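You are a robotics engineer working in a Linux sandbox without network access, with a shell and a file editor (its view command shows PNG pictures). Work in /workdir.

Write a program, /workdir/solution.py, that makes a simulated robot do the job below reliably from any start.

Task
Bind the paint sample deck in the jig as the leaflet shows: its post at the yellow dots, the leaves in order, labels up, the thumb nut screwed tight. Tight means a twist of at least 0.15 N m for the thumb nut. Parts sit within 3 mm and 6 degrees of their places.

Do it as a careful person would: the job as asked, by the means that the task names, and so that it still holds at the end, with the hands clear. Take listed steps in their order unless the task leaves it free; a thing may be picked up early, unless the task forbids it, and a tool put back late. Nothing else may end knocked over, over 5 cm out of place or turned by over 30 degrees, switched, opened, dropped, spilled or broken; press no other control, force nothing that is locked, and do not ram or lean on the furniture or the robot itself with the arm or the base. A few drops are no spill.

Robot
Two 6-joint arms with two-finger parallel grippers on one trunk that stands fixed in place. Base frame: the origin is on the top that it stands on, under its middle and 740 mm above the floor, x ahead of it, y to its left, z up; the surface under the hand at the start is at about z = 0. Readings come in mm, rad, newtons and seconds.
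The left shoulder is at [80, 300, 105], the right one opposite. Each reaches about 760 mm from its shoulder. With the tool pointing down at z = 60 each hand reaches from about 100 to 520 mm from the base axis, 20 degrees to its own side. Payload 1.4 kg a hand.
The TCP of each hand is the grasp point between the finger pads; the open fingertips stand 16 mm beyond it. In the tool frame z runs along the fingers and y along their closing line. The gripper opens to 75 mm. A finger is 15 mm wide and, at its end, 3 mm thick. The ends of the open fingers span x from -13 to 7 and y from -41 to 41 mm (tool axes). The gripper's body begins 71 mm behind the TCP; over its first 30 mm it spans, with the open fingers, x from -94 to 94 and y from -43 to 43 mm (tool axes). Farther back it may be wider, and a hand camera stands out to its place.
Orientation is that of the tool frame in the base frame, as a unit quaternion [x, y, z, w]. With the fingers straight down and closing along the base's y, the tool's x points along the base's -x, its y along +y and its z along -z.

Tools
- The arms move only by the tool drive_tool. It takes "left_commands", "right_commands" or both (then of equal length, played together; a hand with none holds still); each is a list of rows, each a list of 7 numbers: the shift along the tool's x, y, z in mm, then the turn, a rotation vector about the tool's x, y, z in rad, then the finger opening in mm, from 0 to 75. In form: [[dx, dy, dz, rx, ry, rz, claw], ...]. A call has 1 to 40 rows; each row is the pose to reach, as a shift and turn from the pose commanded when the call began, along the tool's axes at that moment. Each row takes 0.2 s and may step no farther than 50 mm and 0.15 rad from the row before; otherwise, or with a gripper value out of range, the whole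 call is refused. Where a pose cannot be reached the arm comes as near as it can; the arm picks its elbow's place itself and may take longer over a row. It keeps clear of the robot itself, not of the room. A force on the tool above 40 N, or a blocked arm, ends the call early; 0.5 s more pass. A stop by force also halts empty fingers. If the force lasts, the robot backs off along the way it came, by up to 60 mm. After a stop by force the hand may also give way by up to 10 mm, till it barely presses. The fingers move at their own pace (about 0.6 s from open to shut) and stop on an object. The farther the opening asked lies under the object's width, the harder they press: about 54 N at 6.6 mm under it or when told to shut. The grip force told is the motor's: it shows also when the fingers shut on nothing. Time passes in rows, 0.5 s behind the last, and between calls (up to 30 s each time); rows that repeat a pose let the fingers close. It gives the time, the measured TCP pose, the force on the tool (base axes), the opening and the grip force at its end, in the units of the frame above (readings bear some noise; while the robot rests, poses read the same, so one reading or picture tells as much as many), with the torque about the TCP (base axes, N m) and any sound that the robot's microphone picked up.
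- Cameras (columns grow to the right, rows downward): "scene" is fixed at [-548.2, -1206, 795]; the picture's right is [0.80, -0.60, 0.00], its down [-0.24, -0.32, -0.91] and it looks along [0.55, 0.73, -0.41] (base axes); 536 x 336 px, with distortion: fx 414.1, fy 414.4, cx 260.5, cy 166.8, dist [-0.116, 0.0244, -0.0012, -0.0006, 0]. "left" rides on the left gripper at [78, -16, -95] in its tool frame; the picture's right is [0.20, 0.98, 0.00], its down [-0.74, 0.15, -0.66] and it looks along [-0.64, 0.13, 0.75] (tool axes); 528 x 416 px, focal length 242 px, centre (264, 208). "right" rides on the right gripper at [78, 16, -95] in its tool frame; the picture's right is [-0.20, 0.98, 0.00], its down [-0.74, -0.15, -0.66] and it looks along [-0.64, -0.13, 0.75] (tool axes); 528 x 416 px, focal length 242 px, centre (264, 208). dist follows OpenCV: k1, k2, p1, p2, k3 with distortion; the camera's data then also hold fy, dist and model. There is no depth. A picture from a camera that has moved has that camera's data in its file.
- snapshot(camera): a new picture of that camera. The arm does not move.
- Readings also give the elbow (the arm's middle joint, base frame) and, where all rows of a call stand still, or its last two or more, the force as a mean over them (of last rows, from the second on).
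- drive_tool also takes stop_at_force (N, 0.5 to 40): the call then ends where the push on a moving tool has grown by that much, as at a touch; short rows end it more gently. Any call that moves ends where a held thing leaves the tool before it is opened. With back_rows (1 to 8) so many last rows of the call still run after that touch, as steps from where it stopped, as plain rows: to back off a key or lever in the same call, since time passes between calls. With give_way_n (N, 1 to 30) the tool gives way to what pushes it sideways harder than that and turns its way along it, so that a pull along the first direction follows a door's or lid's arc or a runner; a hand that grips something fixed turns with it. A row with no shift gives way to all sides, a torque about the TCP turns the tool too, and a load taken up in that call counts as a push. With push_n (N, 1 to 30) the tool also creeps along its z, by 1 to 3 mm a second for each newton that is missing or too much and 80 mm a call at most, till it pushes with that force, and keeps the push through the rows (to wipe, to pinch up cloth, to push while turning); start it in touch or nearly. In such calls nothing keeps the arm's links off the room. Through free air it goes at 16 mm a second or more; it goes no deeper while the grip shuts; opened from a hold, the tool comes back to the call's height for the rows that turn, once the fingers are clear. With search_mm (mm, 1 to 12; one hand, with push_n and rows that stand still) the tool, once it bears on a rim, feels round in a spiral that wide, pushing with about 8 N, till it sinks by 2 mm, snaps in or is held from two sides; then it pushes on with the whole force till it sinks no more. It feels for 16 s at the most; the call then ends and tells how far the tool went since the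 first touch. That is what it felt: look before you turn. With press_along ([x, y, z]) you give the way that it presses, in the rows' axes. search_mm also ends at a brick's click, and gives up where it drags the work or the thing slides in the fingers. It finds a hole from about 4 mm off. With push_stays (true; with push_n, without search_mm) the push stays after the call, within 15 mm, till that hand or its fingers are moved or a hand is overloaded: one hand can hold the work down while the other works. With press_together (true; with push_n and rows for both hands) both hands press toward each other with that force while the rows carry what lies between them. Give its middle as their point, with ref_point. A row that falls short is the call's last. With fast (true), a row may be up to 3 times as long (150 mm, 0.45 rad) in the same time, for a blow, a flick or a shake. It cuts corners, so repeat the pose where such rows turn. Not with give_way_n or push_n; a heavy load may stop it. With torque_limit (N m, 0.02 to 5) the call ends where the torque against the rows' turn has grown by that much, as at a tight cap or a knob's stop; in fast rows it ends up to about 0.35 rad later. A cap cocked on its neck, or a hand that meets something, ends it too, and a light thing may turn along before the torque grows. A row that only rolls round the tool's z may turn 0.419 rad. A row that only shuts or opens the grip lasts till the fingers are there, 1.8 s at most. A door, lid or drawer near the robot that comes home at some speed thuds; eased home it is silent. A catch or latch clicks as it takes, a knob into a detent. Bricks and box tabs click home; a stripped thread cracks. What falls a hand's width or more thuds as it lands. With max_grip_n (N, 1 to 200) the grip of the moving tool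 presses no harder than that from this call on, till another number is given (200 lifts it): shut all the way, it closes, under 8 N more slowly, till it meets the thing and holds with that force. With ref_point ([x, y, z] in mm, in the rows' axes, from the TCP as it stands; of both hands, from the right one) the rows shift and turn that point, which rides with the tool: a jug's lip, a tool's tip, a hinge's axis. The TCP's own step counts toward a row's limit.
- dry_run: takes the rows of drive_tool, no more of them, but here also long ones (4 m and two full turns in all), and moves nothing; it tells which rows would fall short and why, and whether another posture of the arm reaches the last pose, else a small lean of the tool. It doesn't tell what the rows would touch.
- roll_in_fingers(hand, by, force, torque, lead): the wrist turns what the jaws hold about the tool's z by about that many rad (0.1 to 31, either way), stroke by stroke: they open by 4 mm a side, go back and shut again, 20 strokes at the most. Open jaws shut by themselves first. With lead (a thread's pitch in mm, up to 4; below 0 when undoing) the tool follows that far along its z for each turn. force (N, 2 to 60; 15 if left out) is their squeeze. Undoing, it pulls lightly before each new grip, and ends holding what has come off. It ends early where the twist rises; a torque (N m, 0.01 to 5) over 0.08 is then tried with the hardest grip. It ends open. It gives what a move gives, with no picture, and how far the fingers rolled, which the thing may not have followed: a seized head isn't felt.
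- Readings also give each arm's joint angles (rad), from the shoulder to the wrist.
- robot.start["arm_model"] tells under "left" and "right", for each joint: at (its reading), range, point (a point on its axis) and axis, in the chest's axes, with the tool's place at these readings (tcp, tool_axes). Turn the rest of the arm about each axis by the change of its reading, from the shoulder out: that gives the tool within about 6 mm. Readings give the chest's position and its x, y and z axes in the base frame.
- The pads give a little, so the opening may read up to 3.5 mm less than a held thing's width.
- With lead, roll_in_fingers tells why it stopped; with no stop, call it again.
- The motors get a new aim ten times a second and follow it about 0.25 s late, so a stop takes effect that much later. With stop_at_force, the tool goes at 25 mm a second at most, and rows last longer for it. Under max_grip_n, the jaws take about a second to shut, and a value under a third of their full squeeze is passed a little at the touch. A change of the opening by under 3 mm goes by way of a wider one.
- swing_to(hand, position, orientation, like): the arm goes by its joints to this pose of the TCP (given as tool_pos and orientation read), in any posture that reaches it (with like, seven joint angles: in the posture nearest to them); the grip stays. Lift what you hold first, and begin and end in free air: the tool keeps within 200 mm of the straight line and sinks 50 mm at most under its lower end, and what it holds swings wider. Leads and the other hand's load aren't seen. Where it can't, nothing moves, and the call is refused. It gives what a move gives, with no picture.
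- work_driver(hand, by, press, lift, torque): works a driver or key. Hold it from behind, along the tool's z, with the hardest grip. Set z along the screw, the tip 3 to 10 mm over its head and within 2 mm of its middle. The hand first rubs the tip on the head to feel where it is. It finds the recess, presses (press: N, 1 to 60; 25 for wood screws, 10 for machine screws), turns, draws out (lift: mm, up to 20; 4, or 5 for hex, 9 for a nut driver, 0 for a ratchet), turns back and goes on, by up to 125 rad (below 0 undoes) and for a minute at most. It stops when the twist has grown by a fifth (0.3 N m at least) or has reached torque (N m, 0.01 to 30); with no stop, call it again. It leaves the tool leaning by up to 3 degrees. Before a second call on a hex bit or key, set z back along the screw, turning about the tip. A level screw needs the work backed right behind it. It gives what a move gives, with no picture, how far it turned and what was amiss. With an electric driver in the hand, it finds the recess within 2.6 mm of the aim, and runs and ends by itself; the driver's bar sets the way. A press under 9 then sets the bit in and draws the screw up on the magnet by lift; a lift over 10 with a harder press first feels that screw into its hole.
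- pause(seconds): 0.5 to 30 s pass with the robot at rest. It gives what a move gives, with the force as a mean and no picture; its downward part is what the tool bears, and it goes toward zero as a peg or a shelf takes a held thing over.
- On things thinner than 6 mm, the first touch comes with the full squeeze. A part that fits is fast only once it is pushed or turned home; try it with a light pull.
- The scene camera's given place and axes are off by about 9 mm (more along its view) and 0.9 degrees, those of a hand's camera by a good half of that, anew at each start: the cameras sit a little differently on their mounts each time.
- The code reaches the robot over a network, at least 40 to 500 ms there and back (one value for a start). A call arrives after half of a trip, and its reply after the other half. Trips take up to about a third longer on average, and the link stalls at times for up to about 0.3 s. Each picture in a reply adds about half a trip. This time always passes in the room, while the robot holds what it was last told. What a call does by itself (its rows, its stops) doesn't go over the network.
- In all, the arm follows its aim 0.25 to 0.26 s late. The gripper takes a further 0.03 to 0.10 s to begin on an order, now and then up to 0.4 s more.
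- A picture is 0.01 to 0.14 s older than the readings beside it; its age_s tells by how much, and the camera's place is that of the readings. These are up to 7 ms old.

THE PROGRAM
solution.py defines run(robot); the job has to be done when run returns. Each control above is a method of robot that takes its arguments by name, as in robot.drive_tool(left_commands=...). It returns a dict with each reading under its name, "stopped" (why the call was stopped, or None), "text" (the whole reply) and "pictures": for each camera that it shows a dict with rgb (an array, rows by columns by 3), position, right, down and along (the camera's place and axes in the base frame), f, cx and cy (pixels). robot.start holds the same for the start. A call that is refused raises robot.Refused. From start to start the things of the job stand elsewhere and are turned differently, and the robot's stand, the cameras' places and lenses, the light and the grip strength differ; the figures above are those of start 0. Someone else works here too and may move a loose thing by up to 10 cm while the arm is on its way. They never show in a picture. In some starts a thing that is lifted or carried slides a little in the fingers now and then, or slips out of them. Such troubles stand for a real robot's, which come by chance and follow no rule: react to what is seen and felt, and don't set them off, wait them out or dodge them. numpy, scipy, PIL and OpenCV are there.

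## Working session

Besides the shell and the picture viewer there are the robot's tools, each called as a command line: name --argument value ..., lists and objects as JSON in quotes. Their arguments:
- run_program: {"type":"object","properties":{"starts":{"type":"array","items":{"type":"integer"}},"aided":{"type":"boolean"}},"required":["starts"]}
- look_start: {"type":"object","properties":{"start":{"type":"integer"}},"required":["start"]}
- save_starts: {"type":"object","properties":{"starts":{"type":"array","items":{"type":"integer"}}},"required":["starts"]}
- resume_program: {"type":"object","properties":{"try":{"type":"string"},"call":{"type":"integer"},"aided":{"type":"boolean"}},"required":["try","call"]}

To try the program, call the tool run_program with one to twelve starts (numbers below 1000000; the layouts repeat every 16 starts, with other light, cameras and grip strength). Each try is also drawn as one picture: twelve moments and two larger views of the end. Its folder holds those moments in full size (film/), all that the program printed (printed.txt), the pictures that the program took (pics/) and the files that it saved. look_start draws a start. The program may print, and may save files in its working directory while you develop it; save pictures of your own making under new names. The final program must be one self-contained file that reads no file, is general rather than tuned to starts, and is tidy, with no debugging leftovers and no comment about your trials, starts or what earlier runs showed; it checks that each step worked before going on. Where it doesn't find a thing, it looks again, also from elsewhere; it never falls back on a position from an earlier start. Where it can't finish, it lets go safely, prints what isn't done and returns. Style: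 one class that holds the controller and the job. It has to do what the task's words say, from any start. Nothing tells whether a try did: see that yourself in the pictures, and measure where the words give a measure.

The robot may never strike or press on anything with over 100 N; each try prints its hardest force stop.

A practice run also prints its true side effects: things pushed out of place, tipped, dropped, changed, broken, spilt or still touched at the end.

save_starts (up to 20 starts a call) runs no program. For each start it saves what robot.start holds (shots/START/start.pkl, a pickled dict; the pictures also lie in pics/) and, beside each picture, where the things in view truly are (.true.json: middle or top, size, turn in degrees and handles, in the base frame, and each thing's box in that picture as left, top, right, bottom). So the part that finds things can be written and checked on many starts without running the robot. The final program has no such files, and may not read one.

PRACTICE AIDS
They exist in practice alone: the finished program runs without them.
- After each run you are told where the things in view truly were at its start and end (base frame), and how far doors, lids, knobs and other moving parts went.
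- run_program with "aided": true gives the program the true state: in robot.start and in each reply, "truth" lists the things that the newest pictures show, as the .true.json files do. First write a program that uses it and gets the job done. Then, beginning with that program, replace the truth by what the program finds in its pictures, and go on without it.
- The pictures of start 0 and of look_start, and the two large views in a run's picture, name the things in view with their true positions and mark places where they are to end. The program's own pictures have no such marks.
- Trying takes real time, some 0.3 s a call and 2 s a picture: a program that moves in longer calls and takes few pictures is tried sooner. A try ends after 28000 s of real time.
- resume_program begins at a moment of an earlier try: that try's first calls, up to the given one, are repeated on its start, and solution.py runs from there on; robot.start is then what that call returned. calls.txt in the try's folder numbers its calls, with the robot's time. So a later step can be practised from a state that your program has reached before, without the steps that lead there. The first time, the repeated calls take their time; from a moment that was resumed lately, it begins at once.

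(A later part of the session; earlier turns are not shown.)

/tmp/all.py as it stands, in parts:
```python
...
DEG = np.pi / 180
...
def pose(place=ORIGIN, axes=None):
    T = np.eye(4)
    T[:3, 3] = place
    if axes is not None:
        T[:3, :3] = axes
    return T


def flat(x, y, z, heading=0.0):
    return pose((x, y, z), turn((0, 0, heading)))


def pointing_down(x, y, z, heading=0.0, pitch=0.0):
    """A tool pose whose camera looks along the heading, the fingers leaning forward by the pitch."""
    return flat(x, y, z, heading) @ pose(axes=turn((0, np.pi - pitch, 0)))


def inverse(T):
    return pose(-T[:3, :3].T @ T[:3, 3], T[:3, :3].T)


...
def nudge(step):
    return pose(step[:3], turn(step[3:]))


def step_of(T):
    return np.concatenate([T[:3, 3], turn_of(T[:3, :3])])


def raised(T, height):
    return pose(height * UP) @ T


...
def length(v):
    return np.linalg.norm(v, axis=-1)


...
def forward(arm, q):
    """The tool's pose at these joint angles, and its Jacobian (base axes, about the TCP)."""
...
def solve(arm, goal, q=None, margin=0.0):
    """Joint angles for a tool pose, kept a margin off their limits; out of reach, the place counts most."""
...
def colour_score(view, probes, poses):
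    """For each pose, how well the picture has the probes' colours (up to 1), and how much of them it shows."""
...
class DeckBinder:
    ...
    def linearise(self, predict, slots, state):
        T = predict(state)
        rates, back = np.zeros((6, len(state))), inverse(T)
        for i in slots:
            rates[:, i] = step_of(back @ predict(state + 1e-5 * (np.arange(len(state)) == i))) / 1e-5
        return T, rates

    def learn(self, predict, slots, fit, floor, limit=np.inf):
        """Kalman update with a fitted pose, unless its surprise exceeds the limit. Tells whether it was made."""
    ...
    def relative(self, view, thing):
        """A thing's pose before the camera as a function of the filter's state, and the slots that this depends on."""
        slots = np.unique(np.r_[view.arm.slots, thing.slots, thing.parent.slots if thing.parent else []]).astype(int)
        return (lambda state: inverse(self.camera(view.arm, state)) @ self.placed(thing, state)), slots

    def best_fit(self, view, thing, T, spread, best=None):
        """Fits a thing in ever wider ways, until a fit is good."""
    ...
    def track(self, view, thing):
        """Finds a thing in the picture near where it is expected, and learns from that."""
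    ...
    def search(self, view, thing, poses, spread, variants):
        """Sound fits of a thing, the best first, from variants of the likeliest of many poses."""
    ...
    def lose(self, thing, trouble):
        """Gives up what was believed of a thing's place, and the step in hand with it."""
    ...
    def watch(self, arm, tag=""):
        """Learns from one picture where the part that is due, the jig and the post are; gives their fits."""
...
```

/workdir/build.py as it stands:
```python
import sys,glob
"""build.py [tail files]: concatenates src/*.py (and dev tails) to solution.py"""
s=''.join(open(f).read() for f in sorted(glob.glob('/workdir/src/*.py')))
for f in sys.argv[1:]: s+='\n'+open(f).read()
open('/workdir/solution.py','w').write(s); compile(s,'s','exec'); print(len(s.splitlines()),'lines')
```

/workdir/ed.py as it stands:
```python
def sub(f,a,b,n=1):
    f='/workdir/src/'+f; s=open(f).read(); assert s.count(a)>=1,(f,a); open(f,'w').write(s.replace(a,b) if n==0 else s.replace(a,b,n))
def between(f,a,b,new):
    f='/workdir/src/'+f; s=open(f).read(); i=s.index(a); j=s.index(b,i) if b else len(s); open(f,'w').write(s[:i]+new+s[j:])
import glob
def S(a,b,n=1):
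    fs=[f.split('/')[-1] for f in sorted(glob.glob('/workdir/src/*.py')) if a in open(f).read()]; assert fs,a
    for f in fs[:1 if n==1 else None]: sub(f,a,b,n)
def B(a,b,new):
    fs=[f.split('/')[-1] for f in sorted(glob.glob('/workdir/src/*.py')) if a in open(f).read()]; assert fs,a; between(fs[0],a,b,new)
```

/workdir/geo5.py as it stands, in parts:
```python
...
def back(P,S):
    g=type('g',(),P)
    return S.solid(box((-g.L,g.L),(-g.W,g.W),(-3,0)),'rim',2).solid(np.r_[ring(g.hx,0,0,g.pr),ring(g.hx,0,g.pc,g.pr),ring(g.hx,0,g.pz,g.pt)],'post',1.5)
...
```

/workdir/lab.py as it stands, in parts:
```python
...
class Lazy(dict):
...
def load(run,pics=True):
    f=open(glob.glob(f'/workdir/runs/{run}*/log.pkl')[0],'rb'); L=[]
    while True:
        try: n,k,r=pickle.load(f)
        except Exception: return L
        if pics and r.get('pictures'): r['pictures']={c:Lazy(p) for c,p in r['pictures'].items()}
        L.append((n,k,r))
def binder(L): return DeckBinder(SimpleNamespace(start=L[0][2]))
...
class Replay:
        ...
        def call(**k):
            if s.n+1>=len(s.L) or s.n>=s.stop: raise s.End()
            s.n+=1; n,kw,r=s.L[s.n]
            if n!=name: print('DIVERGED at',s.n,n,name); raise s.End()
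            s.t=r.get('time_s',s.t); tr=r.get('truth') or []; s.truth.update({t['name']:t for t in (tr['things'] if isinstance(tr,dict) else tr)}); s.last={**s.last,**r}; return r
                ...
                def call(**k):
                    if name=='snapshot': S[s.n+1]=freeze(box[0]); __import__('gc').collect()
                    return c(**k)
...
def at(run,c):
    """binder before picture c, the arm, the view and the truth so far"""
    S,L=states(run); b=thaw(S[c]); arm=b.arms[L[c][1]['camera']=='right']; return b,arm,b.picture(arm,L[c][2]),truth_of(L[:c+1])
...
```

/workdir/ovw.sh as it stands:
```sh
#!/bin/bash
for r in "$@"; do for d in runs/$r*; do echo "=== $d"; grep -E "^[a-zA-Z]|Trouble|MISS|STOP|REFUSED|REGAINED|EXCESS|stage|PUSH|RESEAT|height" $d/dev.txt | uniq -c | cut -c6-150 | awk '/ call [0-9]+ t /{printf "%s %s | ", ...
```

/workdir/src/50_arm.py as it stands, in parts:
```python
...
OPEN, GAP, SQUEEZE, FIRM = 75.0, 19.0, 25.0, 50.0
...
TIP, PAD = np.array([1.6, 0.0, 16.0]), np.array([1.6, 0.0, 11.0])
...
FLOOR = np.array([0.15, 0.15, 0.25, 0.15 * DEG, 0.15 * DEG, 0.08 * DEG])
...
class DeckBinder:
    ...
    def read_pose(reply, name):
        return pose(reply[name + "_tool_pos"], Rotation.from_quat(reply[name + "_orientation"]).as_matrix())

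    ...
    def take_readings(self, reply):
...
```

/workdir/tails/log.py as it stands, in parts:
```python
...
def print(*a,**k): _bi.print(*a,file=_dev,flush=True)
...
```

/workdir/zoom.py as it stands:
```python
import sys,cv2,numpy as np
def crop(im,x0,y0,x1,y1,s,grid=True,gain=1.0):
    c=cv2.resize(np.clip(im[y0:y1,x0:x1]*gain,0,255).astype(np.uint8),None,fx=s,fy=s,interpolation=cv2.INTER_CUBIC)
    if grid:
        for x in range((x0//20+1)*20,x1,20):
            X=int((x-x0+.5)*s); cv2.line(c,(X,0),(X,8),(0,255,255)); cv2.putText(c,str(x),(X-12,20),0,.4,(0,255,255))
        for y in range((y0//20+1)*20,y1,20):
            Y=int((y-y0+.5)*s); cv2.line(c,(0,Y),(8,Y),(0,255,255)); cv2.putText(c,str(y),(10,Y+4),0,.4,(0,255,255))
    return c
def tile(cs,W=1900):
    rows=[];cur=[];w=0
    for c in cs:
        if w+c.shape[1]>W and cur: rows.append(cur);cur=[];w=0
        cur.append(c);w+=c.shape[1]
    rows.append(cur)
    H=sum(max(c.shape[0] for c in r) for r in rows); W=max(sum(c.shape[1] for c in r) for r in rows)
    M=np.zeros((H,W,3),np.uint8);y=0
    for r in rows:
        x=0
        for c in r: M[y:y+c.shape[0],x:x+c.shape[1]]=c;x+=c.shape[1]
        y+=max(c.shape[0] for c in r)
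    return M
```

View /workdir/v/a.png

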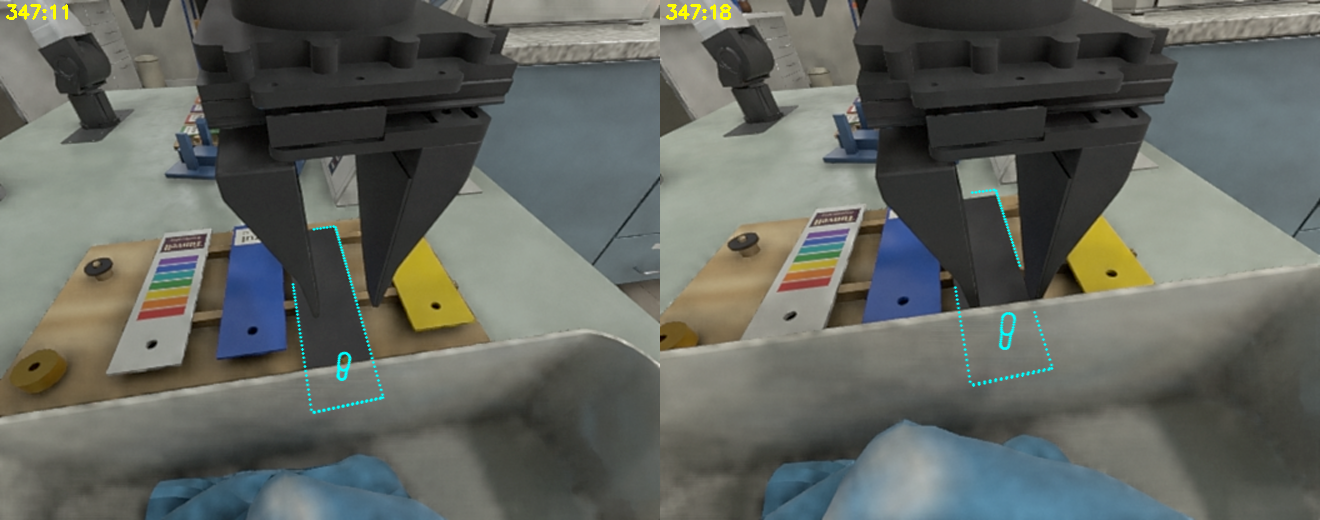

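run_program --starts '[337,342,348,353,358,354]' --aided true

```text
start 337: the program ran to its end; ended at 692 s after 884 calls; force stops 0; side effects: none; picture: runs/030_start337/film.png
truly, at the start (base frame, mm): binding jig middle [330.0, 50.0, 31.0], turned -90.0 degrees; back cover middle [453.0, -213.0, 38.0], turned 180.0 degrees; purple sample leaf middle [309.0, 300.0, 20.0], turned -96.0 degrees; blue sample leaf middle [385.0, -213.0, 20.0], turned 180.0 degrees; teal sample leaf middle [323.0, 435.0, 20.0], turned -96.0 degrees; green sample leaf middle [294.0, 165.0, 20.0], turned -96.0 degrees; yellow sample leaf middle [521.0, -213.0, 20.0], turned 180.0 degrees; orange sample leaf middle [316.0, 368.0, 20.0], turned -96.0 degrees; red sample leaf middle [301.0, 233.0, 20.0], turned -96.0 degrees; front cover middle [317.0, -213.0, 20.0], turned 180.0 degrees; thumb nut middle [151.0, -316.0, 7.0], turned -171.0 degrees; leaf board middle [309.0, 300.0, 9.0], turned -96.0 degrees; cover board middle [385.0, -213.0, 12.0], turned 180.0 degrees; blue printed t-shirt middle [415.0, -437.0, 37.0], its own corners (two of the hem, then the upper outer ends) [[335.0, -445.0, 6.0], [408.0, -429.0, 5.0], [461.0, -537.0, 5.0], [359.0, -367.0, 5.0]], the middle of its top edge [507.0, -461.0, 6.0], 20% lying open; shirt tub middle [420.0, -450.0, 45.0], turned -90.0 degrees; sample deck leaflet middle [549.0, 157.0, 133.0], turned -93.0 degrees
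truly, at the end (base frame, mm): binding jig middle [330.0, 50.0, 31.0], turned -90.0 degrees; back cover middle [330.0, 50.0, 45.0], turned -90.0 degrees; purple sample leaf middle [329.0, 50.0, 31.0], turned -91.0 degrees; blue sample leaf middle [329.0, 50.0, 34.0], turned -91.0 degrees; teal sample leaf middle [329.0, 50.0, 37.0], turned -91.0 degrees; green sample leaf middle [329.0, 50.0, 40.0], turned -90.0 degrees; yellow sample leaf middle [329.0, 50.0, 43.0], turned -90.0 degrees; orange sample leaf middle [329.0, 50.0, 46.0], turned -90.0 degrees; red sample leaf middle [329.0, 50.0, 49.0], turned -90.0 degrees; front cover middle [329.0, 50.0, 52.0], turned -90.0 degrees; thumb nut middle [387.0, 50.0, 63.0], turned -74.0 degrees; leaf board middle [309.0, 300.0, 9.0], turned -96.0 degrees; cover board middle [385.0, -213.0, 12.0], turned 180.0 degrees; blue printed t-shirt middle [415.0, -437.0, 37.0], its own corners (two of the hem, then the upper outer ends) [[335.0, -445.0, 6.0], [408.0, -429.0, 5.0], [461.0, -537.0, 5.0], [359.0, -367.0, 5.0]], the middle of its top edge [507.0, -461.0, 6.0], 20% lying open; shirt tub middle [420.0, -450.0, 45.0], turned -90.0 degrees; sample deck leaflet middle [549.0, 157.0, 133.0], turned -93.0 degrees

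start 342: the program ran to its end; ended at 804 s after 445 calls; force stops 0; side effects: none; picture: runs/030_start342/film.png
truly, at the start (base frame, mm): binding jig middle [330.0, 50.0, 31.0], turned -90.0 degrees; back cover middle [453.0, -196.0, 38.0], turned -177.0 degrees; purple sample leaf middle [310.0, 300.0, 20.0], turned -97.0 degrees; blue sample leaf middle [385.0, -200.0, 20.0], turned -177.0 degrees; teal sample leaf middle [326.0, 435.0, 20.0], turned -97.0 degrees; green sample leaf middle [294.0, 165.0, 20.0], turned -97.0 degrees; yellow sample leaf middle [521.0, -193.0, 20.0], turned -177.0 degrees; orange sample leaf middle [318.0, 367.0, 20.0], turned -97.0 degrees; red sample leaf middle [302.0, 232.0, 20.0], turned -97.0 degrees; front cover middle [317.0, -204.0, 20.0], turned -177.0 degrees; thumb nut middle [234.0, -284.0, 15.0], turned 93.0 degrees; leaf board middle [310.0, 300.0, 9.0], turned -97.0 degrees; cover board middle [385.0, -200.0, 12.0], turned -177.0 degrees; blue printed t-shirt middle [415.0, -437.0, 37.0], its own corners (two of the hem, then the upper outer ends) [[335.0, -445.0, 6.0], [408.0, -429.0, 5.0], [461.0, -537.0, 5.0], [359.0, -367.0, 5.0]], the middle of its top edge [507.0, -461.0, 6.0], 20% lying open; shirt tub middle [420.0, -450.0, 45.0], turned -90.0 degrees; sample deck leaflet middle [578.0, 136.0, 133.0], turned -88.0 degrees
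truly, at the end (base frame, mm): binding jig middle [330.0, 50.0, 31.0], turned -90.0 degrees; back cover middle [330.0, 50.0, 45.0], turned -91.0 degrees; purple sample leaf middle [330.0, 50.0, 31.0], turned -90.0 degrees; blue sample leaf middle [330.0, 49.0, 34.0], turned -91.0 degrees; teal sample leaf middle [330.0, 50.0, 37.0], turned -90.0 degrees; green sample leaf middle [330.0, 49.0, 40.0], turned -91.0 degrees; yellow sample leaf middle [330.0, 50.0, 43.0], turned -90.0 degrees; orange sample leaf middle [330.0, 50.0, 46.0], turned -90.0 degrees; red sample leaf middle [330.0, 50.0, 49.0], turned -90.0 degrees; front cover middle [330.0, 50.0, 52.0], turned -90.0 degrees; thumb nut middle [387.0, 49.0, 63.0], turned -179.0 degrees; leaf board middle [310.0, 300.0, 9.0], turned -97.0 degrees; cover board middle [385.0, -200.0, 12.0], turned -177.0 degrees; blue printed t-shirt middle [415.0, -437.0, 37.0], its own corners (two of the hem, then the upper outer ends) [[335.0, -445.0, 6.0], [408.0, -429.0, 5.0], [461.0, -537.0, 5.0], [359.0, -367.0, 5.0]], the middle of its top edge [507.0, -461.0, 6.0], 20% lying open; shirt tub middle [420.0, -450.0, 45.0], turned -90.0 degrees; folded blue t-shirt middle [201.0, -447.0, -151.0], turned -89.0 degrees

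start 348: the program ran to its end; ended at 623 s after 438 calls; force stops 0; side effects: none; picture: runs/030_start348/film.png
truly, at the start (base frame, mm): binding jig middle [330.0, 50.0, 31.0], turned -90.0 degrees; back cover middle [453.0, -213.0, 38.0], turned 180.0 degrees; purple sample leaf middle [342.0, 295.0, 20.0], turned -97.0 degrees; blue sample leaf middle [385.0, -213.0, 20.0], turned 180.0 degrees; teal sample leaf middle [359.0, 430.0, 20.0], turned -97.0 degrees; green sample leaf middle [325.0, 160.0, 20.0], turned -97.0 degrees; yellow sample leaf middle [521.0, -213.0, 20.0], turned 180.0 degrees; orange sample leaf middle [351.0, 363.0, 20.0], turned -97.0 degrees; red sample leaf middle [334.0, 228.0, 20.0], turned -97.0 degrees; front cover middle [317.0, -213.0, 20.0], turned 180.0 degrees; leaf board middle [342.0, 295.0, 9.0], turned -97.0 degrees; cover board middle [385.0, -213.0, 12.0], turned 180.0 degrees; blue printed t-shirt middle [415.0, -437.0, 37.0], its own corners (two of the hem, then the upper outer ends) [[335.0, -445.0, 6.0], [408.0, -429.0, 5.0], [461.0, -537.0, 5.0], [359.0, -367.0, 5.0]], the middle of its top edge [507.0, -461.0, 6.0], 20% lying open; shirt tub middle [420.0, -450.0, 45.0], turned -90.0 degrees; sample deck leaflet middle [575.0, 137.0, 133.0], turned -91.0 degrees; folded blue t-shirt middle [201.0, -447.0, -151.0], turned -89.0 degrees
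truly, at the end (base frame, mm): binding jig middle [330.0, 50.0, 31.0], turned -90.0 degrees; back cover middle [330.0, 50.0, 45.0], turned -91.0 degrees; purple sample leaf middle [330.0, 50.0, 31.0], turned -90.0 degrees; blue sample leaf middle [329.0, 50.0, 34.0], turned -90.0 degrees; teal sample leaf middle [330.0, 50.0, 37.0], turned -90.0 degrees; green sample leaf middle [329.0, 50.0, 40.0], turned -90.0 degrees; yellow sample leaf middle [330.0, 50.0, 43.0], turned -90.0 degrees; orange sample leaf middle [329.0, 50.0, 46.0], turned -90.0 degrees; red sample leaf middle [330.0, 50.0, 49.0], turned -90.0 degrees; front cover middle [330.0, 50.0, 52.0], turned -90.0 degrees; thumb nut middle [387.0, 49.0, 63.0], turned -23.0 degrees; leaf board middle [342.0, 295.0, 9.0], turned -97.0 degrees; cover board middle [385.0, -213.0, 12.0], turned -180.0 degrees; blue printed t-shirt middle [415.0, -437.0, 37.0], its own corners (two of the hem, then the upper outer ends) [[335.0, -445.0, 6.0], [408.0, -429.0, 5.0], [461.0, -537.0, 5.0], [359.0, -367.0, 5.0]], the middle of its top edge [507.0, -461.0, 6.0], 20% lying open; shirt tub middle [420.0, -450.0, 45.0], turned -90.0 degrees; folded blue t-shirt middle [201.0, -447.0, -151.0], turned -89.0 degrees

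start 353: the program ran to its end; ended at 715 s after 897 calls; force stops 0; side effects: none; picture: runs/030_start353/film.png
truly, at the start (base frame, mm): binding jig middle [330.0, 50.0, 31.0], turned -90.0 degrees; back cover middle [453.0, -213.0, 38.0], turned 180.0 degrees; purple sample leaf middle [309.0, 300.0, 20.0], turned -96.0 degrees; blue sample leaf middle [385.0, -213.0, 20.0], turned 180.0 degrees; teal sample leaf middle [323.0, 435.0, 20.0], turned -96.0 degrees; green sample leaf middle [294.0, 165.0, 20.0], turned -96.0 degrees; yellow sample leaf middle [521.0, -213.0, 20.0], turned 180.0 degrees; orange sample leaf middle [316.0, 368.0, 20.0], turned -96.0 degrees; red sample leaf middle [301.0, 233.0, 20.0], turned -96.0 degrees; front cover middle [317.0, -213.0, 20.0], turned 180.0 degrees; thumb nut middle [151.0, -316.0, 7.0], turned -171.0 degrees; leaf board middle [309.0, 300.0, 9.0], turned -96.0 degrees; cover board middle [385.0, -213.0, 12.0], turned 180.0 degrees; blue printed t-shirt middle [415.0, -437.0, 37.0], its own corners (two of the hem, then the upper outer ends) [[335.0, -445.0, 6.0], [408.0, -429.0, 5.0], [461.0, -537.0, 5.0], [359.0, -367.0, 5.0]], the middle of its top edge [507.0, -461.0, 6.0], 20% lying open; shirt tub middle [420.0, -450.0, 45.0], turned -90.0 degrees; sample deck leaflet middle [549.0, 157.0, 133.0], turned -93.0 degrees
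truly, at the end (base frame, mm): binding jig middle [330.0, 50.0, 31.0], turned -90.0 degrees; back cover middle [330.0, 50.0, 45.0], turned -91.0 degrees; purple sample leaf middle [330.0, 50.0, 31.0], turned -90.0 degrees; blue sample leaf middle [329.0, 49.0, 34.0], turned -90.0 degrees; teal sample leaf middle [329.0, 50.0, 37.0], turned -90.0 degrees; green sample leaf middle [329.0, 50.0, 40.0], turned -90.0 degrees; yellow sample leaf middle [330.0, 50.0, 43.0], turned -90.0 degrees; orange sample leaf middle [330.0, 50.0, 46.0], turned -90.0 degrees; red sample leaf middle [329.0, 50.0, 49.0], turned -90.0 degrees; front cover middle [329.0, 50.0, 52.0], turned -90.0 degrees; thumb nut middle [387.0, 49.0, 63.0], turned -65.0 degrees; leaf board middle [309.0, 300.0, 9.0], turned -96.0 degrees; cover board middle [385.0, -213.0, 12.0], turned -180.0 degrees; blue printed t-shirt middle [415.0, -437.0, 37.0], its own corners (two of the hem, then the upper outer ends) [[335.0, -445.0, 6.0], [408.0, -429.0, 5.0], [461.0, -537.0, 5.0], [359.0, -367.0, 5.0]], the middle of its top edge [507.0, -461.0, 6.0], 20% lying open; shirt tub middle [420.0, -450.0, 45.0], turned -90.0 degrees; sample deck leaflet middle [549.0, 157.0, 133.0], turned -93.0 degrees

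start 358: the program ran to its end; ended at 701 s after 449 calls; force stops 0; side effects: none; picture: runs/030_start358/film.png
truly, at the start (base frame, mm): binding jig middle [330.0, 50.0, 31.0], turned -90.0 degrees; back cover middle [453.0, -196.0, 38.0], turned -177.0 degrees; purple sample leaf middle [310.0, 300.0, 20.0], turned -97.0 degrees; blue sample leaf middle [385.0, -200.0, 20.0], turned -177.0 degrees; teal sample leaf middle [326.0, 435.0, 20.0], turned -97.0 degrees; green sample leaf middle [294.0, 165.0, 20.0], turned -97.0 degrees; yellow sample leaf middle [521.0, -193.0, 20.0], turned -177.0 degrees; orange sample leaf middle [318.0, 367.0, 20.0], turned -97.0 degrees; red sample leaf middle [302.0, 232.0, 20.0], turned -97.0 degrees; front cover middle [317.0, -204.0, 20.0], turned -177.0 degrees; black washer middle [245.0, -173.0, 20.0], turned -177.0 degrees; thumb nut middle [234.0, -284.0, 15.0], turned 93.0 degrees; leaf board middle [310.0, 300.0, 9.0], turned -97.0 degrees; cover board middle [385.0, -200.0, 12.0], turned -177.0 degrees; blue printed t-shirt middle [415.0, -437.0, 37.0], its own corners (two of the hem, then the upper outer ends) [[335.0, -445.0, 6.0], [408.0, -429.0, 5.0], [461.0, -537.0, 5.0], [359.0, -367.0, 5.0]], the middle of its top edge [507.0, -461.0, 6.0], 20% lying open; shirt tub middle [420.0, -450.0, 45.0], turned -90.0 degrees
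truly, at the end (base frame, mm): binding jig middle [330.0, 50.0, 31.0], turned -90.0 degrees; back cover middle [329.0, 50.0, 45.0], turned -91.0 degrees; purple sample leaf middle [330.0, 50.0, 31.0], turned -90.0 degrees; blue sample leaf middle [329.0, 50.0, 34.0], turned -90.0 degrees; teal sample leaf middle [329.0, 50.0, 37.0], turned -90.0 degrees; green sample leaf middle [329.0, 50.0, 40.0], turned -91.0 degrees; yellow sample leaf middle [329.0, 50.0, 43.0], turned -90.0 degrees; orange sample leaf middle [329.0, 49.0, 46.0], turned -90.0 degrees; red sample leaf middle [329.0, 50.0, 49.0], turned -91.0 degrees; front cover middle [329.0, 50.0, 52.0], turned -90.0 degrees; thumb nut middle [386.0, 49.0, 63.0], turned 180.0 degrees; leaf board middle [310.0, 300.0, 9.0], turned -97.0 degrees; cover board middle [385.0, -200.0, 12.0], turned -177.0 degrees; blue printed t-shirt middle [415.0, -437.0, 37.0], its own corners (two of the hem, then the upper outer ends) [[335.0, -445.0, 6.0], [408.0, -429.0, 5.0], [461.0, -537.0, 5.0], [359.0, -367.0, 5.0]], the middle of its top edge [507.0, -461.0, 6.0], 20% lying open; shirt tub middle [420.0, -450.0, 45.0], turned -90.0 degrees; folded blue t-shirt middle [201.0, -447.0, -151.0], turned -89.0 degrees

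start 354: the program ran to its end; ended at 632 s after 438 calls; force stops 0; side effects: none; picture: runs/030_start354/film.png
truly, at the start (base frame, mm): binding jig middle [330.0, 50.0, 31.0], turned -90.0 degrees; back cover middle [152.0, -250.0, 20.0], turned -8.0 degrees; purple sample leaf middle [331.0, 312.0, 20.0], turned -94.0 degrees; blue sample leaf middle [385.0, -213.0, 20.0], turned -180.0 degrees; teal sample leaf middle [341.0, 448.0, 20.0], turned -94.0 degrees; green sample leaf middle [321.0, 176.0, 20.0], turned -94.0 degrees; yellow sample leaf middle [521.0, -213.0, 20.0], turned -180.0 degrees; orange sample leaf middle [336.0, 380.0, 20.0], turned -94.0 degrees; red sample leaf middle [326.0, 244.0, 20.0], turned -94.0 degrees; front cover middle [317.0, -213.0, 20.0], turned -180.0 degrees; thumb nut middle [223.0, -243.0, 15.0], turned -62.0 degrees; leaf board middle [331.0, 312.0, 9.0], turned -94.0 degrees; cover board middle [385.0, -213.0, 12.0], turned -180.0 degrees; blue printed t-shirt middle [415.0, -437.0, 37.0], its own corners (two of the hem, then the upper outer ends) [[335.0, -445.0, 6.0], [408.0, -429.0, 5.0], [461.0, -537.0, 5.0], [359.0, -367.0, 5.0]], the middle of its top edge [507.0, -461.0, 6.0], 20% lying open; shirt tub middle [420.0, -450.0, 45.0], turned -90.0 degrees; sample deck leaflet middle [566.0, 160.0, 133.0], turned -94.0 degrees
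truly, at the end (base frame, mm): binding jig middle [330.0, 50.0, 31.0], turned -90.0 degrees; back cover middle [329.0, 50.0, 45.0], turned -90.0 degrees; purple sample leaf middle [329.0, 50.0, 31.0], turned -90.0 degrees; blue sample leaf middle [329.0, 50.0, 34.0], turned -91.0 degrees; teal sample leaf middle [329.0, 50.0, 37.0], turned -91.0 degrees; green sample leaf middle [329.0, 50.0, 40.0], turned -90.0 degrees; yellow sample leaf middle [329.0, 50.0, 43.0], turned -90.0 degrees; orange sample leaf middle [329.0, 50.0, 46.0], turned -90.0 degrees; red sample leaf middle [329.0, 50.0, 49.0], turned -90.0 degrees; front cover middle [329.0, 49.0, 52.0], turned -90.0 degrees; thumb nut middle [386.0, 49.0, 63.0], turned -73.0 degrees; leaf board middle [331.0, 312.0, 9.0], turned -94.0 degrees; cover board middle [385.0, -213.0, 12.0], turned -180.0 degrees; blue printed t-shirt middle [415.0, -437.0, 37.0], its own corners (two of the hem, then the upper outer ends) [[335.0, -445.0, 6.0], [408.0, -429.0, 5.0], [461.0, -537.0, 5.0], [359.0, -367.0, 5.0]], the middle of its top edge [507.0, -461.0, 6.0], 20% lying open; shirt tub middle [420.0, -450.0, 45.0], turned -90.0 degrees; sample deck leaflet middle [566.0, 160.0, 133.0], turned -94.0 degrees
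truly, parts that move: yellow gift box front wall turns from 90 (shut) to 0 (open) degrees: -0 at the start, -0 to -0 on the way, -0 at the end; yellow gift box wall top turns from 90 (shut) to 0 (open) degrees: -0 at the start, -0 to -0 on the way, -0 at the end; yellow gift box back wall turns from 90 (shut) to 0 (open) degrees: -0 at the start, -0 to -0 on the way, -0 at the end; yellow gift box lid turns from 90 (shut) to 0 (open) degrees: -0 at the start, -0 to -0 on the way, -0 at the end; yellow gift box left back ear turns from 90 (shut) to 0 (open) degrees: 0 at the start, 0 to 0 on the way, 0 at the end
```

```bash
cd /workdir && N=30 ./ovw.sh 030 | cut -c1-300; sed -n '/^thumb nut call/,$p' runs/030_start337/dev.txt | cut -c1-130 | uniq -c | head -30; grep -c dry_run runs/030_start337/calls.txt
```

```text
=== runs/030_start337
back 0 | purple 42 | blue 68 | teal 91 | green 115 | yellow 144 | orange 167 | red 196 |  1   RESEAT
front 241 | washer 266 | thumb 291 |  1   stage [260.03 -39.97  18.27] -127.57178559548785
 1   #872 STOP drive_tool stopped in row 10 (left hand): the torque grew by the amount asked; the commanded pose is now the measured one
 1 The deck is bound and the thumb nut is tight.
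END 884 | 
=== runs/030_start342
back 0 | purple 31 | blue 60 | teal 83 |  1   MISS [-0.67 -0.09  0.51]
green 123 | yellow 153 |  1   stage [209.13 -56.41  15.01] -60.111935594632335
orange 195 | red 220 | front 246 | washer 269 |  1   stage [258.21 -42.04  12.39] -127.51639166032147
thumb 307 |  1   #433 STOP drive_tool stopped in row 17 (left hand): the torque grew by the amount asked; the commanded pose is now the measured one
 1 The deck is bound and the thumb nut is tight.
END 445 | 
=== runs/030_start348
back 0 |  1   PUSH [1.9 3.6]
 1   PUSH [2.1 2.5]
purple 45 | blue 68 | teal 93 |  1   height 8.8
green 134 | yellow 158 | orange 181 |  1   RESEAT
red 225 | front 253 | washer 276 | thumb 299 |  1   #424 STOP drive_tool stopped in row 15 (left hand): the torque grew by the amount asked; the commanded pose is now the measured one
 1 The deck is bound and the thumb nut is tight.
END 438 | 
=== runs/030_start353
back 0 |  1   PUSH [1.7 3.7]
purple 40 | blue 62 |  1   #74 STOP drive_tool stopped in row 9 (right hand): the held thing left the tool; the commanded pose is now the measured one
 1 Trouble: the blue leaf slipped out of the fingers.
 1   MISS [-1.64  0.18  1.11]
 1   MISS [-1.36  0.15  0.93]
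teal 133 | green 156 | yellow 179 | orange 208 |  1   RESEAT
red 252 | front 275 | washer 302 | thumb 327 |  1   stage [260.31 -39.54  18.89] -127.59308787150478
 1   #883 STOP drive_tool stopped in row 14 (left hand): the torque grew by the amount asked; the commanded pose is now the measured one
 1 The deck is bound and the thumb nut is tight.
END 897 | 
=== runs/030_start354
back 0 | purple 34 | blue 60 | teal 85 | green 111 |  1   height 8.9
 1   height 9.6
yellow 145 | orange 171 | red 194 |  1   RESEAT
front 234 | washer 261 | thumb 295 |  1   #425 STOP drive_tool stopped in row 12 (left hand): the torque grew by the amount asked; the commanded pose is now the measured one
 1 The deck is bound and the thumb nut is tight.
END 438 | 
=== runs/030_start358
back 0 | purple 32 | blue 56 | teal 82 | green 111 | yellow 134 |  1   stage [210.13 -57.2   13.23] -59.96318884802771
orange 176 | red 217 | front 243 |  2 Trouble: the jig isn't where it was.
washer 284 | thumb 310 |  1   #435 STOP drive_tool stopped in row 13 (left hand): the torque grew by the amount asked; the commanded pose is now the measured one
 1 The deck is bound and the thumb nut is tight.
END 449 | 
      1 thumb nut call 291 t 354 cpu 27
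      1   dry (row 8: the arm would meet the robot's body; short by 8.0 mm and 0.017 rad; no clear postu
      1   dry (row 10: the arm would meet the robot's body; short by 9.0 mm and 0.017 rad; no clear post
      1   dry (row 11: the arm would meet the robot's body; short by 9.0 mm and 0.017 rad; no clear post
      1   dry (row 12: the arm would meet the robot's body; short by 29.0 mm and 0.14 rad; no clear post
      1   dry (row 12: the arm would meet the robot's body; short by 29.0 mm and 0.07 rad; no clear post
      1   dry (row 10: the arm would meet the robot's body; short by 11.0 mm and 0.017 rad; no clear pos
      1   dry (row 11: the arm would meet the robot's body; short by 11.0 mm and 0.035 rad; no clear pos
      1   dry (row 9: the arm would meet the robot's body; short by 9.0 mm and 0.052 rad; no clear postu
      1   dry (row 9: the arm would meet the robot's body; short by 14.0 mm and 0.087 rad; no clear post
      1   dry (row 9: the arm would meet the robot's body; short by 17.0 mm and 0.105 rad; no clear post
      1   dry (row 9: the arm would meet the robot's body; short by 19.0 mm and 0.105 rad; no clear post
      1   dry (row 9: the arm would meet the robot's body; short by 25.0 mm and 0.0 rad; no clear postur
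      1   dry (row 9: the arm would meet the robot's body; short by 28.0 mm and 0.0 rad; no clear postur
      1   dry (row 8: the arm would meet the robot's body; short by 5.0 mm and 0.035 rad; no clear postu
      1   dry (row 7: the arm would meet the robot's body; short by 14.0 mm and 0.07 rad; no clear postu
      1   dry (row 11: the arm would meet the robot's body; short by 8.0 mm and 0.035 rad; no clear post
      2   dry (row 11: the arm would meet the robot's body; short by 4.0 mm and 0.017 rad; no clear post
      1   dry (row 7: the arm would meet the robot's body; short by 20.0 mm and 0.105 rad; no clear post
      1   dry (row 10: the arm would meet the robot's body; short by 30.0 mm and 0.0 rad; no clear postu
      1   dry (row 9: the arm would meet the robot's body; short by 12.0 mm and 0.0 rad; no clear postur
      1   dry (row 8: the arm would meet the robot's body; short by 50.0 mm and 0.052 rad; no clear post
      1   dry (row 9: the arm would meet the robot's body; short by 20.0 mm and 0.0 rad; no clear postur
      1   dry (row 8: the arm would meet the robot's body; short by 22.0 mm and 0.017 rad; no clear post
      1   dry (row 9: the arm would meet the robot's body; short by 25.0 mm and 0.0 rad; no clear postur
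      1   dry (row 9: the arm would meet the robot's body; short by 41.0 mm and 0.052 rad; no clear post
      1   dry (row 9: the arm would meet the robot's body; short by 17.0 mm and 0.017 rad; no clear post
      1   dry (row 8: the arm would meet the robot's body; short by 5.0 mm and 0.035 rad; no clear postu
      1   dry (row 9: the arm would meet the robot's body; short by 31.0 mm and 0.035 rad; no clear post
      1   dry (row 8: the arm would meet the robot's body; short by 23.0 mm and 0.035 rad; no clear post
439
```

```bash
cd /workdir && for s in 337 353; do sed -n '/^thumb nut call/,$p' runs/030_start$s/dev.txt | grep -v "  dry" | cut -c1-150 | head -8; done; cat t32.py; sed -n '/^front cover call/,/^washer/p' runs/030_start358/dev.txt | cut -c1-150 | head -12; sed -n '/^red leaf call/,/^front/p' runs/030_start337/dev.txt | cut -c1-150 | tail -9;  sed -n '/^orange leaf call/,/^red/p' runs/030_start348/dev.txt | cut -c1-150 | tail -9
```

```text
thumb nut call 291 t 354 cpu 27
  plan right -45 5 [ 151.53 -315.77   13.77] 2 [  0.  -0. -11.] 9.0
    730 lifted 44/93/82 - - [-237.6 -367.6  -27.1] [1.  0.4] [150.0, -315.0, 34.0] -170.0
  grip [ 1.1 -0.6 -0.5  0.7  0.5  0.3] 24.6 in hand [ 1.1 -0.  -0.1  0.4 -0.5  0.3] 0.93
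  stage [260.03 -39.97  18.27] -127.57178559548785
  plan right 53 15 [260.01 -38.39  21.35] 0 [ -1.   0. -11.] 19.0
    745 lifted 44/95/93 131/76/93 - [-126.1  -92.8  -28.5] [ 0.  -0.1] [261.0, -42.0, 34.0] -60.0
  grip [-2.1 -0.2 -1.2  0.2  0.1  0.2] 23.3 in hand [-2.5 -0.1 -0.7  0.6  1.1 -0. ] 0.95
thumb nut call 327 t 385 cpu 29
  plan right -75 20 [ 150.21 -314.82   15.33] 1 [ -0.   2. -11.] 9.0
    755 lifted 43/79/98 - - [-235.  -368.4  -27.6] [-0.2  0.9] [152.0, -316.0, 34.0] -171.0
  grip [ 1.7  0.4 -0.2 -0.3  0.2 -0.1] 24.7 in hand [ 2.3  0.  -0.4  0.3 -0.9  0.1] 0.79
  stage [260.31 -39.54  18.89] -127.59308787150478
  plan right 53 15 [259.52 -37.65  28.07] 0 [  0.  -1. -11.] 19.0
    768 lifted 41/97/82 123/89/94 - [-124.6  -90.1  -30. ] [0.1 0.9] [263.0, -39.0, 32.0] -58.0
  grip [-0.6 -0.5 -0.9  0.2 -0.4 -0.2] 23.6 in hand [ 0.7 -0.2  0.3 -0.2 -0.8 -0.1] 0.98
from lab import *
run=sys.argv[1]; L=load(run); b=binder(L)
for c,(n,k,r) in enumerate(L):
    if 'left_tool_pos' in r: b.take_readings(r); last=r
    if n=='dry_run' and int(sys.argv[2])<=c<=int(sys.argv[3]):
        nm=list(k)[0][:-9]; rows=k[nm+'_commands']; T0=b.read_pose(last,nm); T=T0@nudge(np.array(rows[-1][:6])); t=r['text']
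        print(c,nm,len(rows),T[:3,3].round(),round(heading_of(T)/DEG%360-180),(T[:2,2]).round(2),'OK' if 'every row' in t else t[:int(sys.argv[4])])
front cover call 243 t 329 cpu 20
  plan right -87 10 [ 318.77 -203.83   21.48] 1 [19.  0. -5.] 19.0
    254 lifted 128/84/74 - - [ -63.3 -310.    -3.7] [ -0.2  -0.5 -86.5] [318.0, -203.0, 48.0] -177.0
  grip [-0.1 -0.  -1.2 -0.3 -0.1  0. ] 45.1 in hand [-0.7 -0.4 -1.4 -0.1  0.1  0.4] 0.84
    257 aside 129/79/94 - 48/72/100 [  0.2 -63.1  23.4] [-0.1 -0.2 -0.7] [329.0, -13.0, 90.0] -91.0
Trouble: the jig isn't where it was.
   at 257
    263 aside 128/84/92 - 46/80/100 [ -2.5 -62.7  22.6] [ 0.2  0.4 -0.3] [327.0, -13.0, 90.0] -90.0
Trouble: the jig isn't where it was.
   at 263
    269 aside 129/84/92 69/73/95 46/91/100 [ -0.7 -60.5  22.7] [-0.1  0.1  0. ] [329.0, -10.0, 89.0] -90.0
    271 over 129/93/86 72/90/100 - [-1.6  0.9 10.3] [ 0.   0.3 -0.2] [328.0, 51.0, 77.0] -90.0
        miss [-0.8  0.1]
    222 aim 137/97/93 74/97/100 - [ 0.1 -0.5  5.3] [ 0.   0.8 -0.2] [329.0, 50.0, 73.0] -90.0
        miss [-0.5 -0. ]
    224 sunk 137/94/91 104/91/100 - [-1.1  0.3 -8.5] [ 1.2  2.4 -0.2] [328.0, 51.0, 61.0] -90.0
    228 done 153/95/91 191/77/57 28/89/100 [-0.6  0.9  4.4] [ 0.2 -1.7  0.2] [328.0, 51.0, 52.0] -90.0
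  plan left 0 10 [330.03  51.79  53.11] 2 [19.  0. -5.] 19.0
  RESEAT
    241 done 148/94/90 196/83/58 46/86/100 [-0.8  0.7  0. ] [-0.2  0.1  0.2] [329.0, 51.0, 49.0] -90.0
front cover call 241 t 295 cpu 23
    197 over 124/96/74 79/96/100 - [ 0.4  0.8 11.6] [-0.2 -0.1 -0.1] [330.0, 51.0, 79.0] -90.0
    206 aim 124/97/87 77/97/100 - [ 0.3 -0.2  5.3] [ 0.3  0.7 -0.1] [330.0, 50.0, 73.0] -90.0
        miss [-0.2  0.2]
    208 sunk 124/96/92 87/88/100 - [-0.7  0.8 -8.5] [1.5 2.2 0.1] [329.0, 51.0, 61.0] -90.0
    212 done 140/97/94 162/90/56 29/96/100 [-0.4  1.   7.6] [-0.3 -3.1  0.3] [329.0, 51.0, 50.0] -90.0
  plan left 0 10 [330.26  50.71  52.04] 3 [19.  0. -5.] 19.0
  RESEAT
    225 done 144/96/95 176/88/57 50/84/100 [-0.5  0.1  0.2] [-0.1 -0.2 -0.2] [329.0, 50.0, 46.0] -90.0
red leaf call 225 t 272 cpu 21
```

```bash
cd /workdir && cat > t38.py <<'E'
from lab import *
# t38.py run call... : jig fit diagnostics
run=sys.argv[1]
for c in map(int,sys.argv[2:]):
    b,arm,v,tr=at(run,c); b.track(v,b.due); th=b.jig
    predict,slots=b.relative(v,th); T,rates=b.linearise(predict,slots,b.state); C=rates@b.spread@rates.T
    print(c,'shown',colour_score(v,th.probes,T[None])[1],'sigma',np.sqrt(np.diag(C))/(1,1,1,DEG,DEG,DEG))
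    f=b.best_fit(v,th,T,C)
    if f:
        st=b.state.copy(),b.spread.copy(); lim=[l for l in (5,10,15,20,25,35,50,100,1e9) if (setattr(b,'state',st[0].copy()),setattr(b,'spread',st[1].copy()),b.learn(predict,slots,f,FLOOR,l))[2]][0]
        print('  fit',len(f.index),f.quality,f.colour,step_of(inverse(T)@f.pose)/(1,1,1,DEG,DEG,DEG),'surprise<',lim)
E
STOP=275 timeout 300 python3 t38.py 030_start358 257 263 269; grep -hE "done " runs/02[678]*/dev.txt runs/030*/dev.txt | awk '{print ($3=="-"?"nopart":"part"), ($4=="-"?"nojig":"jig")}' | sort | uniq -c;  grep -hE " aside " runs/02[678]*/dev.txt runs/030*/dev.txt | awk '{print ($3=="-"?"nopart":"part"), ($4=="-"?"nojig":"jig"), ($5=="-"?"nopost":"post")}' | sort | uniq -c; for t in over aim sunk; do echo $t;  grep -hE " $t " runs/030*/dev.txt | awk '{print ($3=="-"?"nopart":"part"), ($4=="-"?"nojig":"jig")}' | sort | uniq -c; done
```

```text
257 shown [0.7] sigma [2.49 2.52 1.   0.19 0.2  1.55]
  fit 72 0.7361111111111112 0.797497 [-1.05 -0.71  3.73  1.69  0.56  0.11] surprise< 50
263 shown [0.69] sigma [2.55 2.58 1.07 0.21 0.22 1.56]
  fit 69 0.7391304347826086 0.7574232 [-0.93 -0.61  3.62  2.24  0.71 -0.02] surprise< 100
269 shown [0.67] sigma [2.51 2.53 1.04 0.21 0.22 1.56]
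  fit 69 0.7391304347826086 0.95419466 [ 0.11  0.57 -0.02  0.11  0.21 -0.16] surprise< 5
      1 nopart jig
    258 part jig
      1 part nojig
     61 part jig nopost
    233 part jig post
      3 part nojig post
over
     66 part jig
aim
     83 part jig
      1 part nojig
sunk
     78 part jig
```

```bash
cd /workdir && python3 - <<'E'
from ed import *
S('''        if not jig or (jig.colour < 0.45 and not post):
''','''        if not post and (not jig or jig.colour < 0.45):
''')
S('''        if not self.watch(arm, "over")[0] and not seen:
''','''        seen_now, jig_now, _ = self.watch(arm, "over")
        if not jig and not jig_now:
            self.lose(self.jig, "isn't where it was")
        if not seen and not seen_now:
''')
E
cat tails/k1.py | tail -22; timeout 200 python3 t32.py 030_start337 292 730 60 | awk '{print}' | sed 's/(row//' | awk 'NR%12==0' | cut -c1-140
```

```text
def run(robot):
    R=Logger(robot); b=DeckBinder(R)
    try:
        for arm in b.arms: b.picture(arm,R.start)
        for t in (b.jig,*b.parts): b.find(t)
        print('found',R.n,[(t.name[:3],*b.placed(t)[:2,3].round(),round(tilt_of(b.placed(t))/DEG)) for t in (b.back,b.washer,b.nut)])
        b.assume(b.post,b.placed(b.jig)@flat(POST_X,0,65.7),(.6,.6,.2,0,0,0),b.jig)
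        for t in b.parts:
            n,c=R.n,_time.process_time(); T=b.placed(t)
            try:
                arm,grip,op=b.plan(t); tool=T@grip
                print(t.name,'calls',R.n-n,'cpu %.1f'%(_time.process_time()-c),arm.name,'head',round(heading_of(tool)/DEG%360-180),'lean',(-tool[:2,2]).round(2),'tip',carry(grip,TIP).round(),op,'direct',b.can_seat(arm,t,grip,2*DEG),'normal',T[:2,2].round(2))
            except RuntimeError as e: print(e,R.n-n)
            b.stack.append(t)
    except Exception: say(_tb.format_exc()[-900:])
303 right 11 [ 150. -316.   17.] -50 [ 0.25 -0.2 ] right hand would fall short: row 9, 10, 11  9: the arm w
315 right 13 [ 146. -318.   18.] 12 [0.39 0.07] right hand would fall short: row 8, 9, 10, 11, 12, 13  8
327 right 14 [ 143. -327.   15.] 72 [0.17 0.37] right hand would fall short: row 11, 12, 13, 14  11: the
339 right 11 [ 148. -309.   18.] -51 [ 0.35 -0.29] right hand would fall short: row 8, 9, 10, 11  8: the ar
351 right 14 [ 144. -321.   19.] 12 [0.47 0.08] right hand would fall short: row 9, 10, 11, 12, 13, 14  
363 right 11 [ 144. -312.   15.] 91 [0.05 0.1 ] right hand would fall short: row 8, 9, 10, 11  8: the ar
375 right 10 [ 142. -305.   11.] 70 [-0.   -0.14] right hand would fall short: row 7, 8, 9, 10  7: the arm
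387 right 11 [ 145. -319.   19.] 72 [0.13 0.24] right hand would fall short: row 8, 9, 10, 11  8: the ar
399 right 14 [ 151. -314.   18.] -111 [-0.03 -0.33] right hand would fall short: row 12, 13, 14  12: the arm
411 right 13 [ 144. -322.   16.] 52 [0.26 0.25] right hand would fall short: row 10, 11, 12, 13  10: the
423 right 10 [ 137. -302.    6.] 69 [-0.13 -0.52] right hand would fall short: row 7, 8, 9, 10  7: the arm
435 right 16 [ 143. -334.   12.] -109 [0.11 0.19] right hand would fall short: row 14, 15, 16  14: the arm
447 right 10 [ 133. -302.    5.] 89 [ 0.06 -0.46] right hand would fall short: row 7, 8, 9, 10  7: the arm
459 right 10 [ 136. -304.   15.] 110 [ 0.1  -0.12] right hand would fall short: row 7, 8, 9, 10  7: the arm
471 right 17 [ 139. -336.   13.] -128 [0.18 0.14] right hand would fall short: row 14, 15, 16, 17  14: the
483 right 10 [ 132. -302.    6.] 89 [ 0.06 -0.54] right hand would fall short: row 7, 8, 9, 10  7: the arm
495 right 18 [ 134. -337.   13.] -148 [0.23 0.07] right hand would fall short: row 14, 15, 16, 17, 18  14:
507 right 18 [ 135. -337.   12.] -128 [0.27 0.27] right hand would fall short: row 14, 15, 16, 17, 18  14:
519 right 10 [ 126. -304.   11.] 130 [ 0.23 -0.2 ] right hand would fall short: row 6, 7, 8, 9, 10  6: the 
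531 right 10 [ 141. -301.   14.] -52 [ 0.43 -0.38] right hand would fall short: row 7, 8, 9, 10  7: the arm
543 right 11 [ 122. -305.    8.] 130 [ 0.33 -0.32] right hand would fall short: row 7, 8, 9, 10, 11  7: the
555 right 11 [ 149. -315.   17.] -29 [ 0.3  -0.12] right hand would fall short: row 10, 11  10: the arm wou
567 right 11 [ 147. -312.   19.] -30 [ 0.44 -0.18] right hand would fall short: row 9, 10, 11  9: the arm w
579 right 15 [ 141. -325.   19.] 13 [0.53 0.09] right hand would fall short: row 9, 10, 11, 12, 13, 14, 15 (
591 right 12 [ 148. -316.   20.] -9 [ 0.32 -0.04] right hand would fall short: row 8, 9, 10, 11, 12  8: th
603 right 12 [ 116. -313.    6.] 150 [ 0.47 -0.24] right hand would fall short: row 7, 8, 9, 10, 11, 12  7:
615 right 11 [ 146. -320.   18.] 92 [0.04 0.24] right hand would fall short: row 8, 9, 10, 11  8: the ar
627 right 15 [ 144. -333.    8.] -89 [-0.01  0.52] right hand would fall short: row 15  15: the arm would m
639 right 15 [ 148. -328.   14.] -89 [0.05 0.04] right hand would fall short: row 13, 14, 15  13: the arm
651 right 13 [ 151. -321.   19.] -90 [ 0.08 -0.2 ] right hand would fall short: row 10, 11, 12, 13  10: the
663 right 15 [ 148. -328.   17.] -89 [0.05 0.04] right hand would fall short: row 13, 14, 15  13: the arm
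675 right 12 [ 151. -316.   20.] -70 [ 0.17 -0.25] right hand would fall short: row 9, 10, 11, 12  9: the a
687 right 11 [ 147. -313.   15.] 31 [0.13 0.05] right hand would fall short: row 9, 10, 11  9: the arm w
699 right 12 [ 150. -317.   15.] -29 [ 0.14 -0.05] right hand would fall short: row 11, 12  11: the arm wou
711 right 15 [ 142. -321.   24.] -8 [ 0.62 -0.08] right hand would fall short: row 9, 10, 11, 12, 13, 14, 15 (
```

```bash
cd /workdir && cat > t39.py <<'E'
from lab import *
import re
D=[]
for run in sys.argv[1:]:
    L=load(run,False); L[0][2]['pictures']={c:Lazy(p) for c,p in L[0][2]['pictures'].items()}; b=binder(L)
    for c,(n,k,r) in enumerate(L):
        if 'left_tool_pos' in r: b.take_readings(r); last=r
        if n=='dry_run' and 'right_commands' in k and 'text' in r:
            rows=k['right_commands']; T0=b.read_pose(last,'right'); t=r['text']; arm=b.arms[1]
            if 'other arm' in t: continue
            bad=set()
            if 'every row' not in t:
                m=re.search(r'row ([0-9, ]+) \(',t); bad=set(int(x) for x in m.group(1).split(',')) if m else set()
                if 'would meet' not in t: continue
            for i,row in enumerate(rows[-3:],len(rows)-2):
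                T=T0@nudge(np.array(row[:6]))
                if np.hypot(T[0,3]-80,T[1,3]+300)<150: D.append((i in bad,T,solve(arm,T),arm.point[0],arm.mount))
    print(run,len(D))
pickle.dump(D,open('/tmp/dry.pkl','wb'))
E
timeout 400 python3 t39.py 030_start337 030_start353 027_start335 026_start327; grep -m2 -A0 "" /dev/null; python3 - <<'E'
import pickle,numpy as np
D=pickle.load(open('/tmp/dry.pkl','rb')); print(len(D),sum(d[0] for d in D),D[0][3])
E
python3 - <<'E'
import sys; sys.argv=['x']
from lab import *
L=load('030_start337'); b=binder(L); a=b.arms[1]; print(a.point,a.low/DEG,a.high/DEG,a.rest/DEG); print([r['text'] for n,k,r in L if n=='dry_run'][40])
E
```

```text
030_start337 1281
030_start353 2535
027_start335 2577
026_start327 2634
2634 2553 [  59.9 -300.1   63.9]
[[  59.9 -300.1   63.9]
 [  79.9 -299.9  104.8]
 [ 193.7 -299.   343. ]
 [ 445.1 -297.   363.7]
 [ 483.8 -296.7  289.2]
 [ 444.  -296.8  254.4]] [-148.  -88.   25.  -88.    2. -118.] [173. 118. 175.  88. 178. 118.] [ 0.46 25.54 73.53 81.54 89.6   0.6 ]
right hand would fall short: row 8, 9, 10, 11, 12 (row 8: the arm would meet the robot's body; short by 23.0 mm and 0.035 rad; no clear posture reaches the last pose from here)
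```

```bash
cd /workdir && cat > tails/k3.py <<'E'
def run(robot):
    b=DeckBinder(robot); arm=b.arms[1]; out=[]; rng=np.random.default_rng(1); back=inverse(forward(arm,arm.q)[0]); n=0
    while n<900:
        r,a=rng.uniform(75,125),rng.uniform(-70,70)*DEG; p=arm.point[0,:2]+r*np.array([np.cos(a),np.sin(a)])
        T=flat(*p,rng.uniform(6,12))@pointing_down(0,0,0,rng.uniform(-150,150)*DEG+a,rng.uniform(-30,45)*DEG)@pose(-PAD)
        q=solve(arm,T); e=step_of(inverse(T)@forward(arm,q)[0])
        if length(e[:3])>.5 or length(e[3:])>.003: continue
        rows=[[*map(float,step_of(back@x)),OPEN] for x in (pointing_down(*(arm.point[0,:2]+170*np.array([np.cos(a),np.sin(a)])),80,a),raised(T,60),T)]
        try: t=robot.dry_run(right_commands=rows)['text']
        except robot.Refused as e: continue
        n+=1; out.append((T,q,t))
    _pk.dump((out,arm.point,arm.mount),open('dry.pkl','wb'))
E
python3 build.py tails/log.py tails/k3.py
```

```text
1518 lines
```

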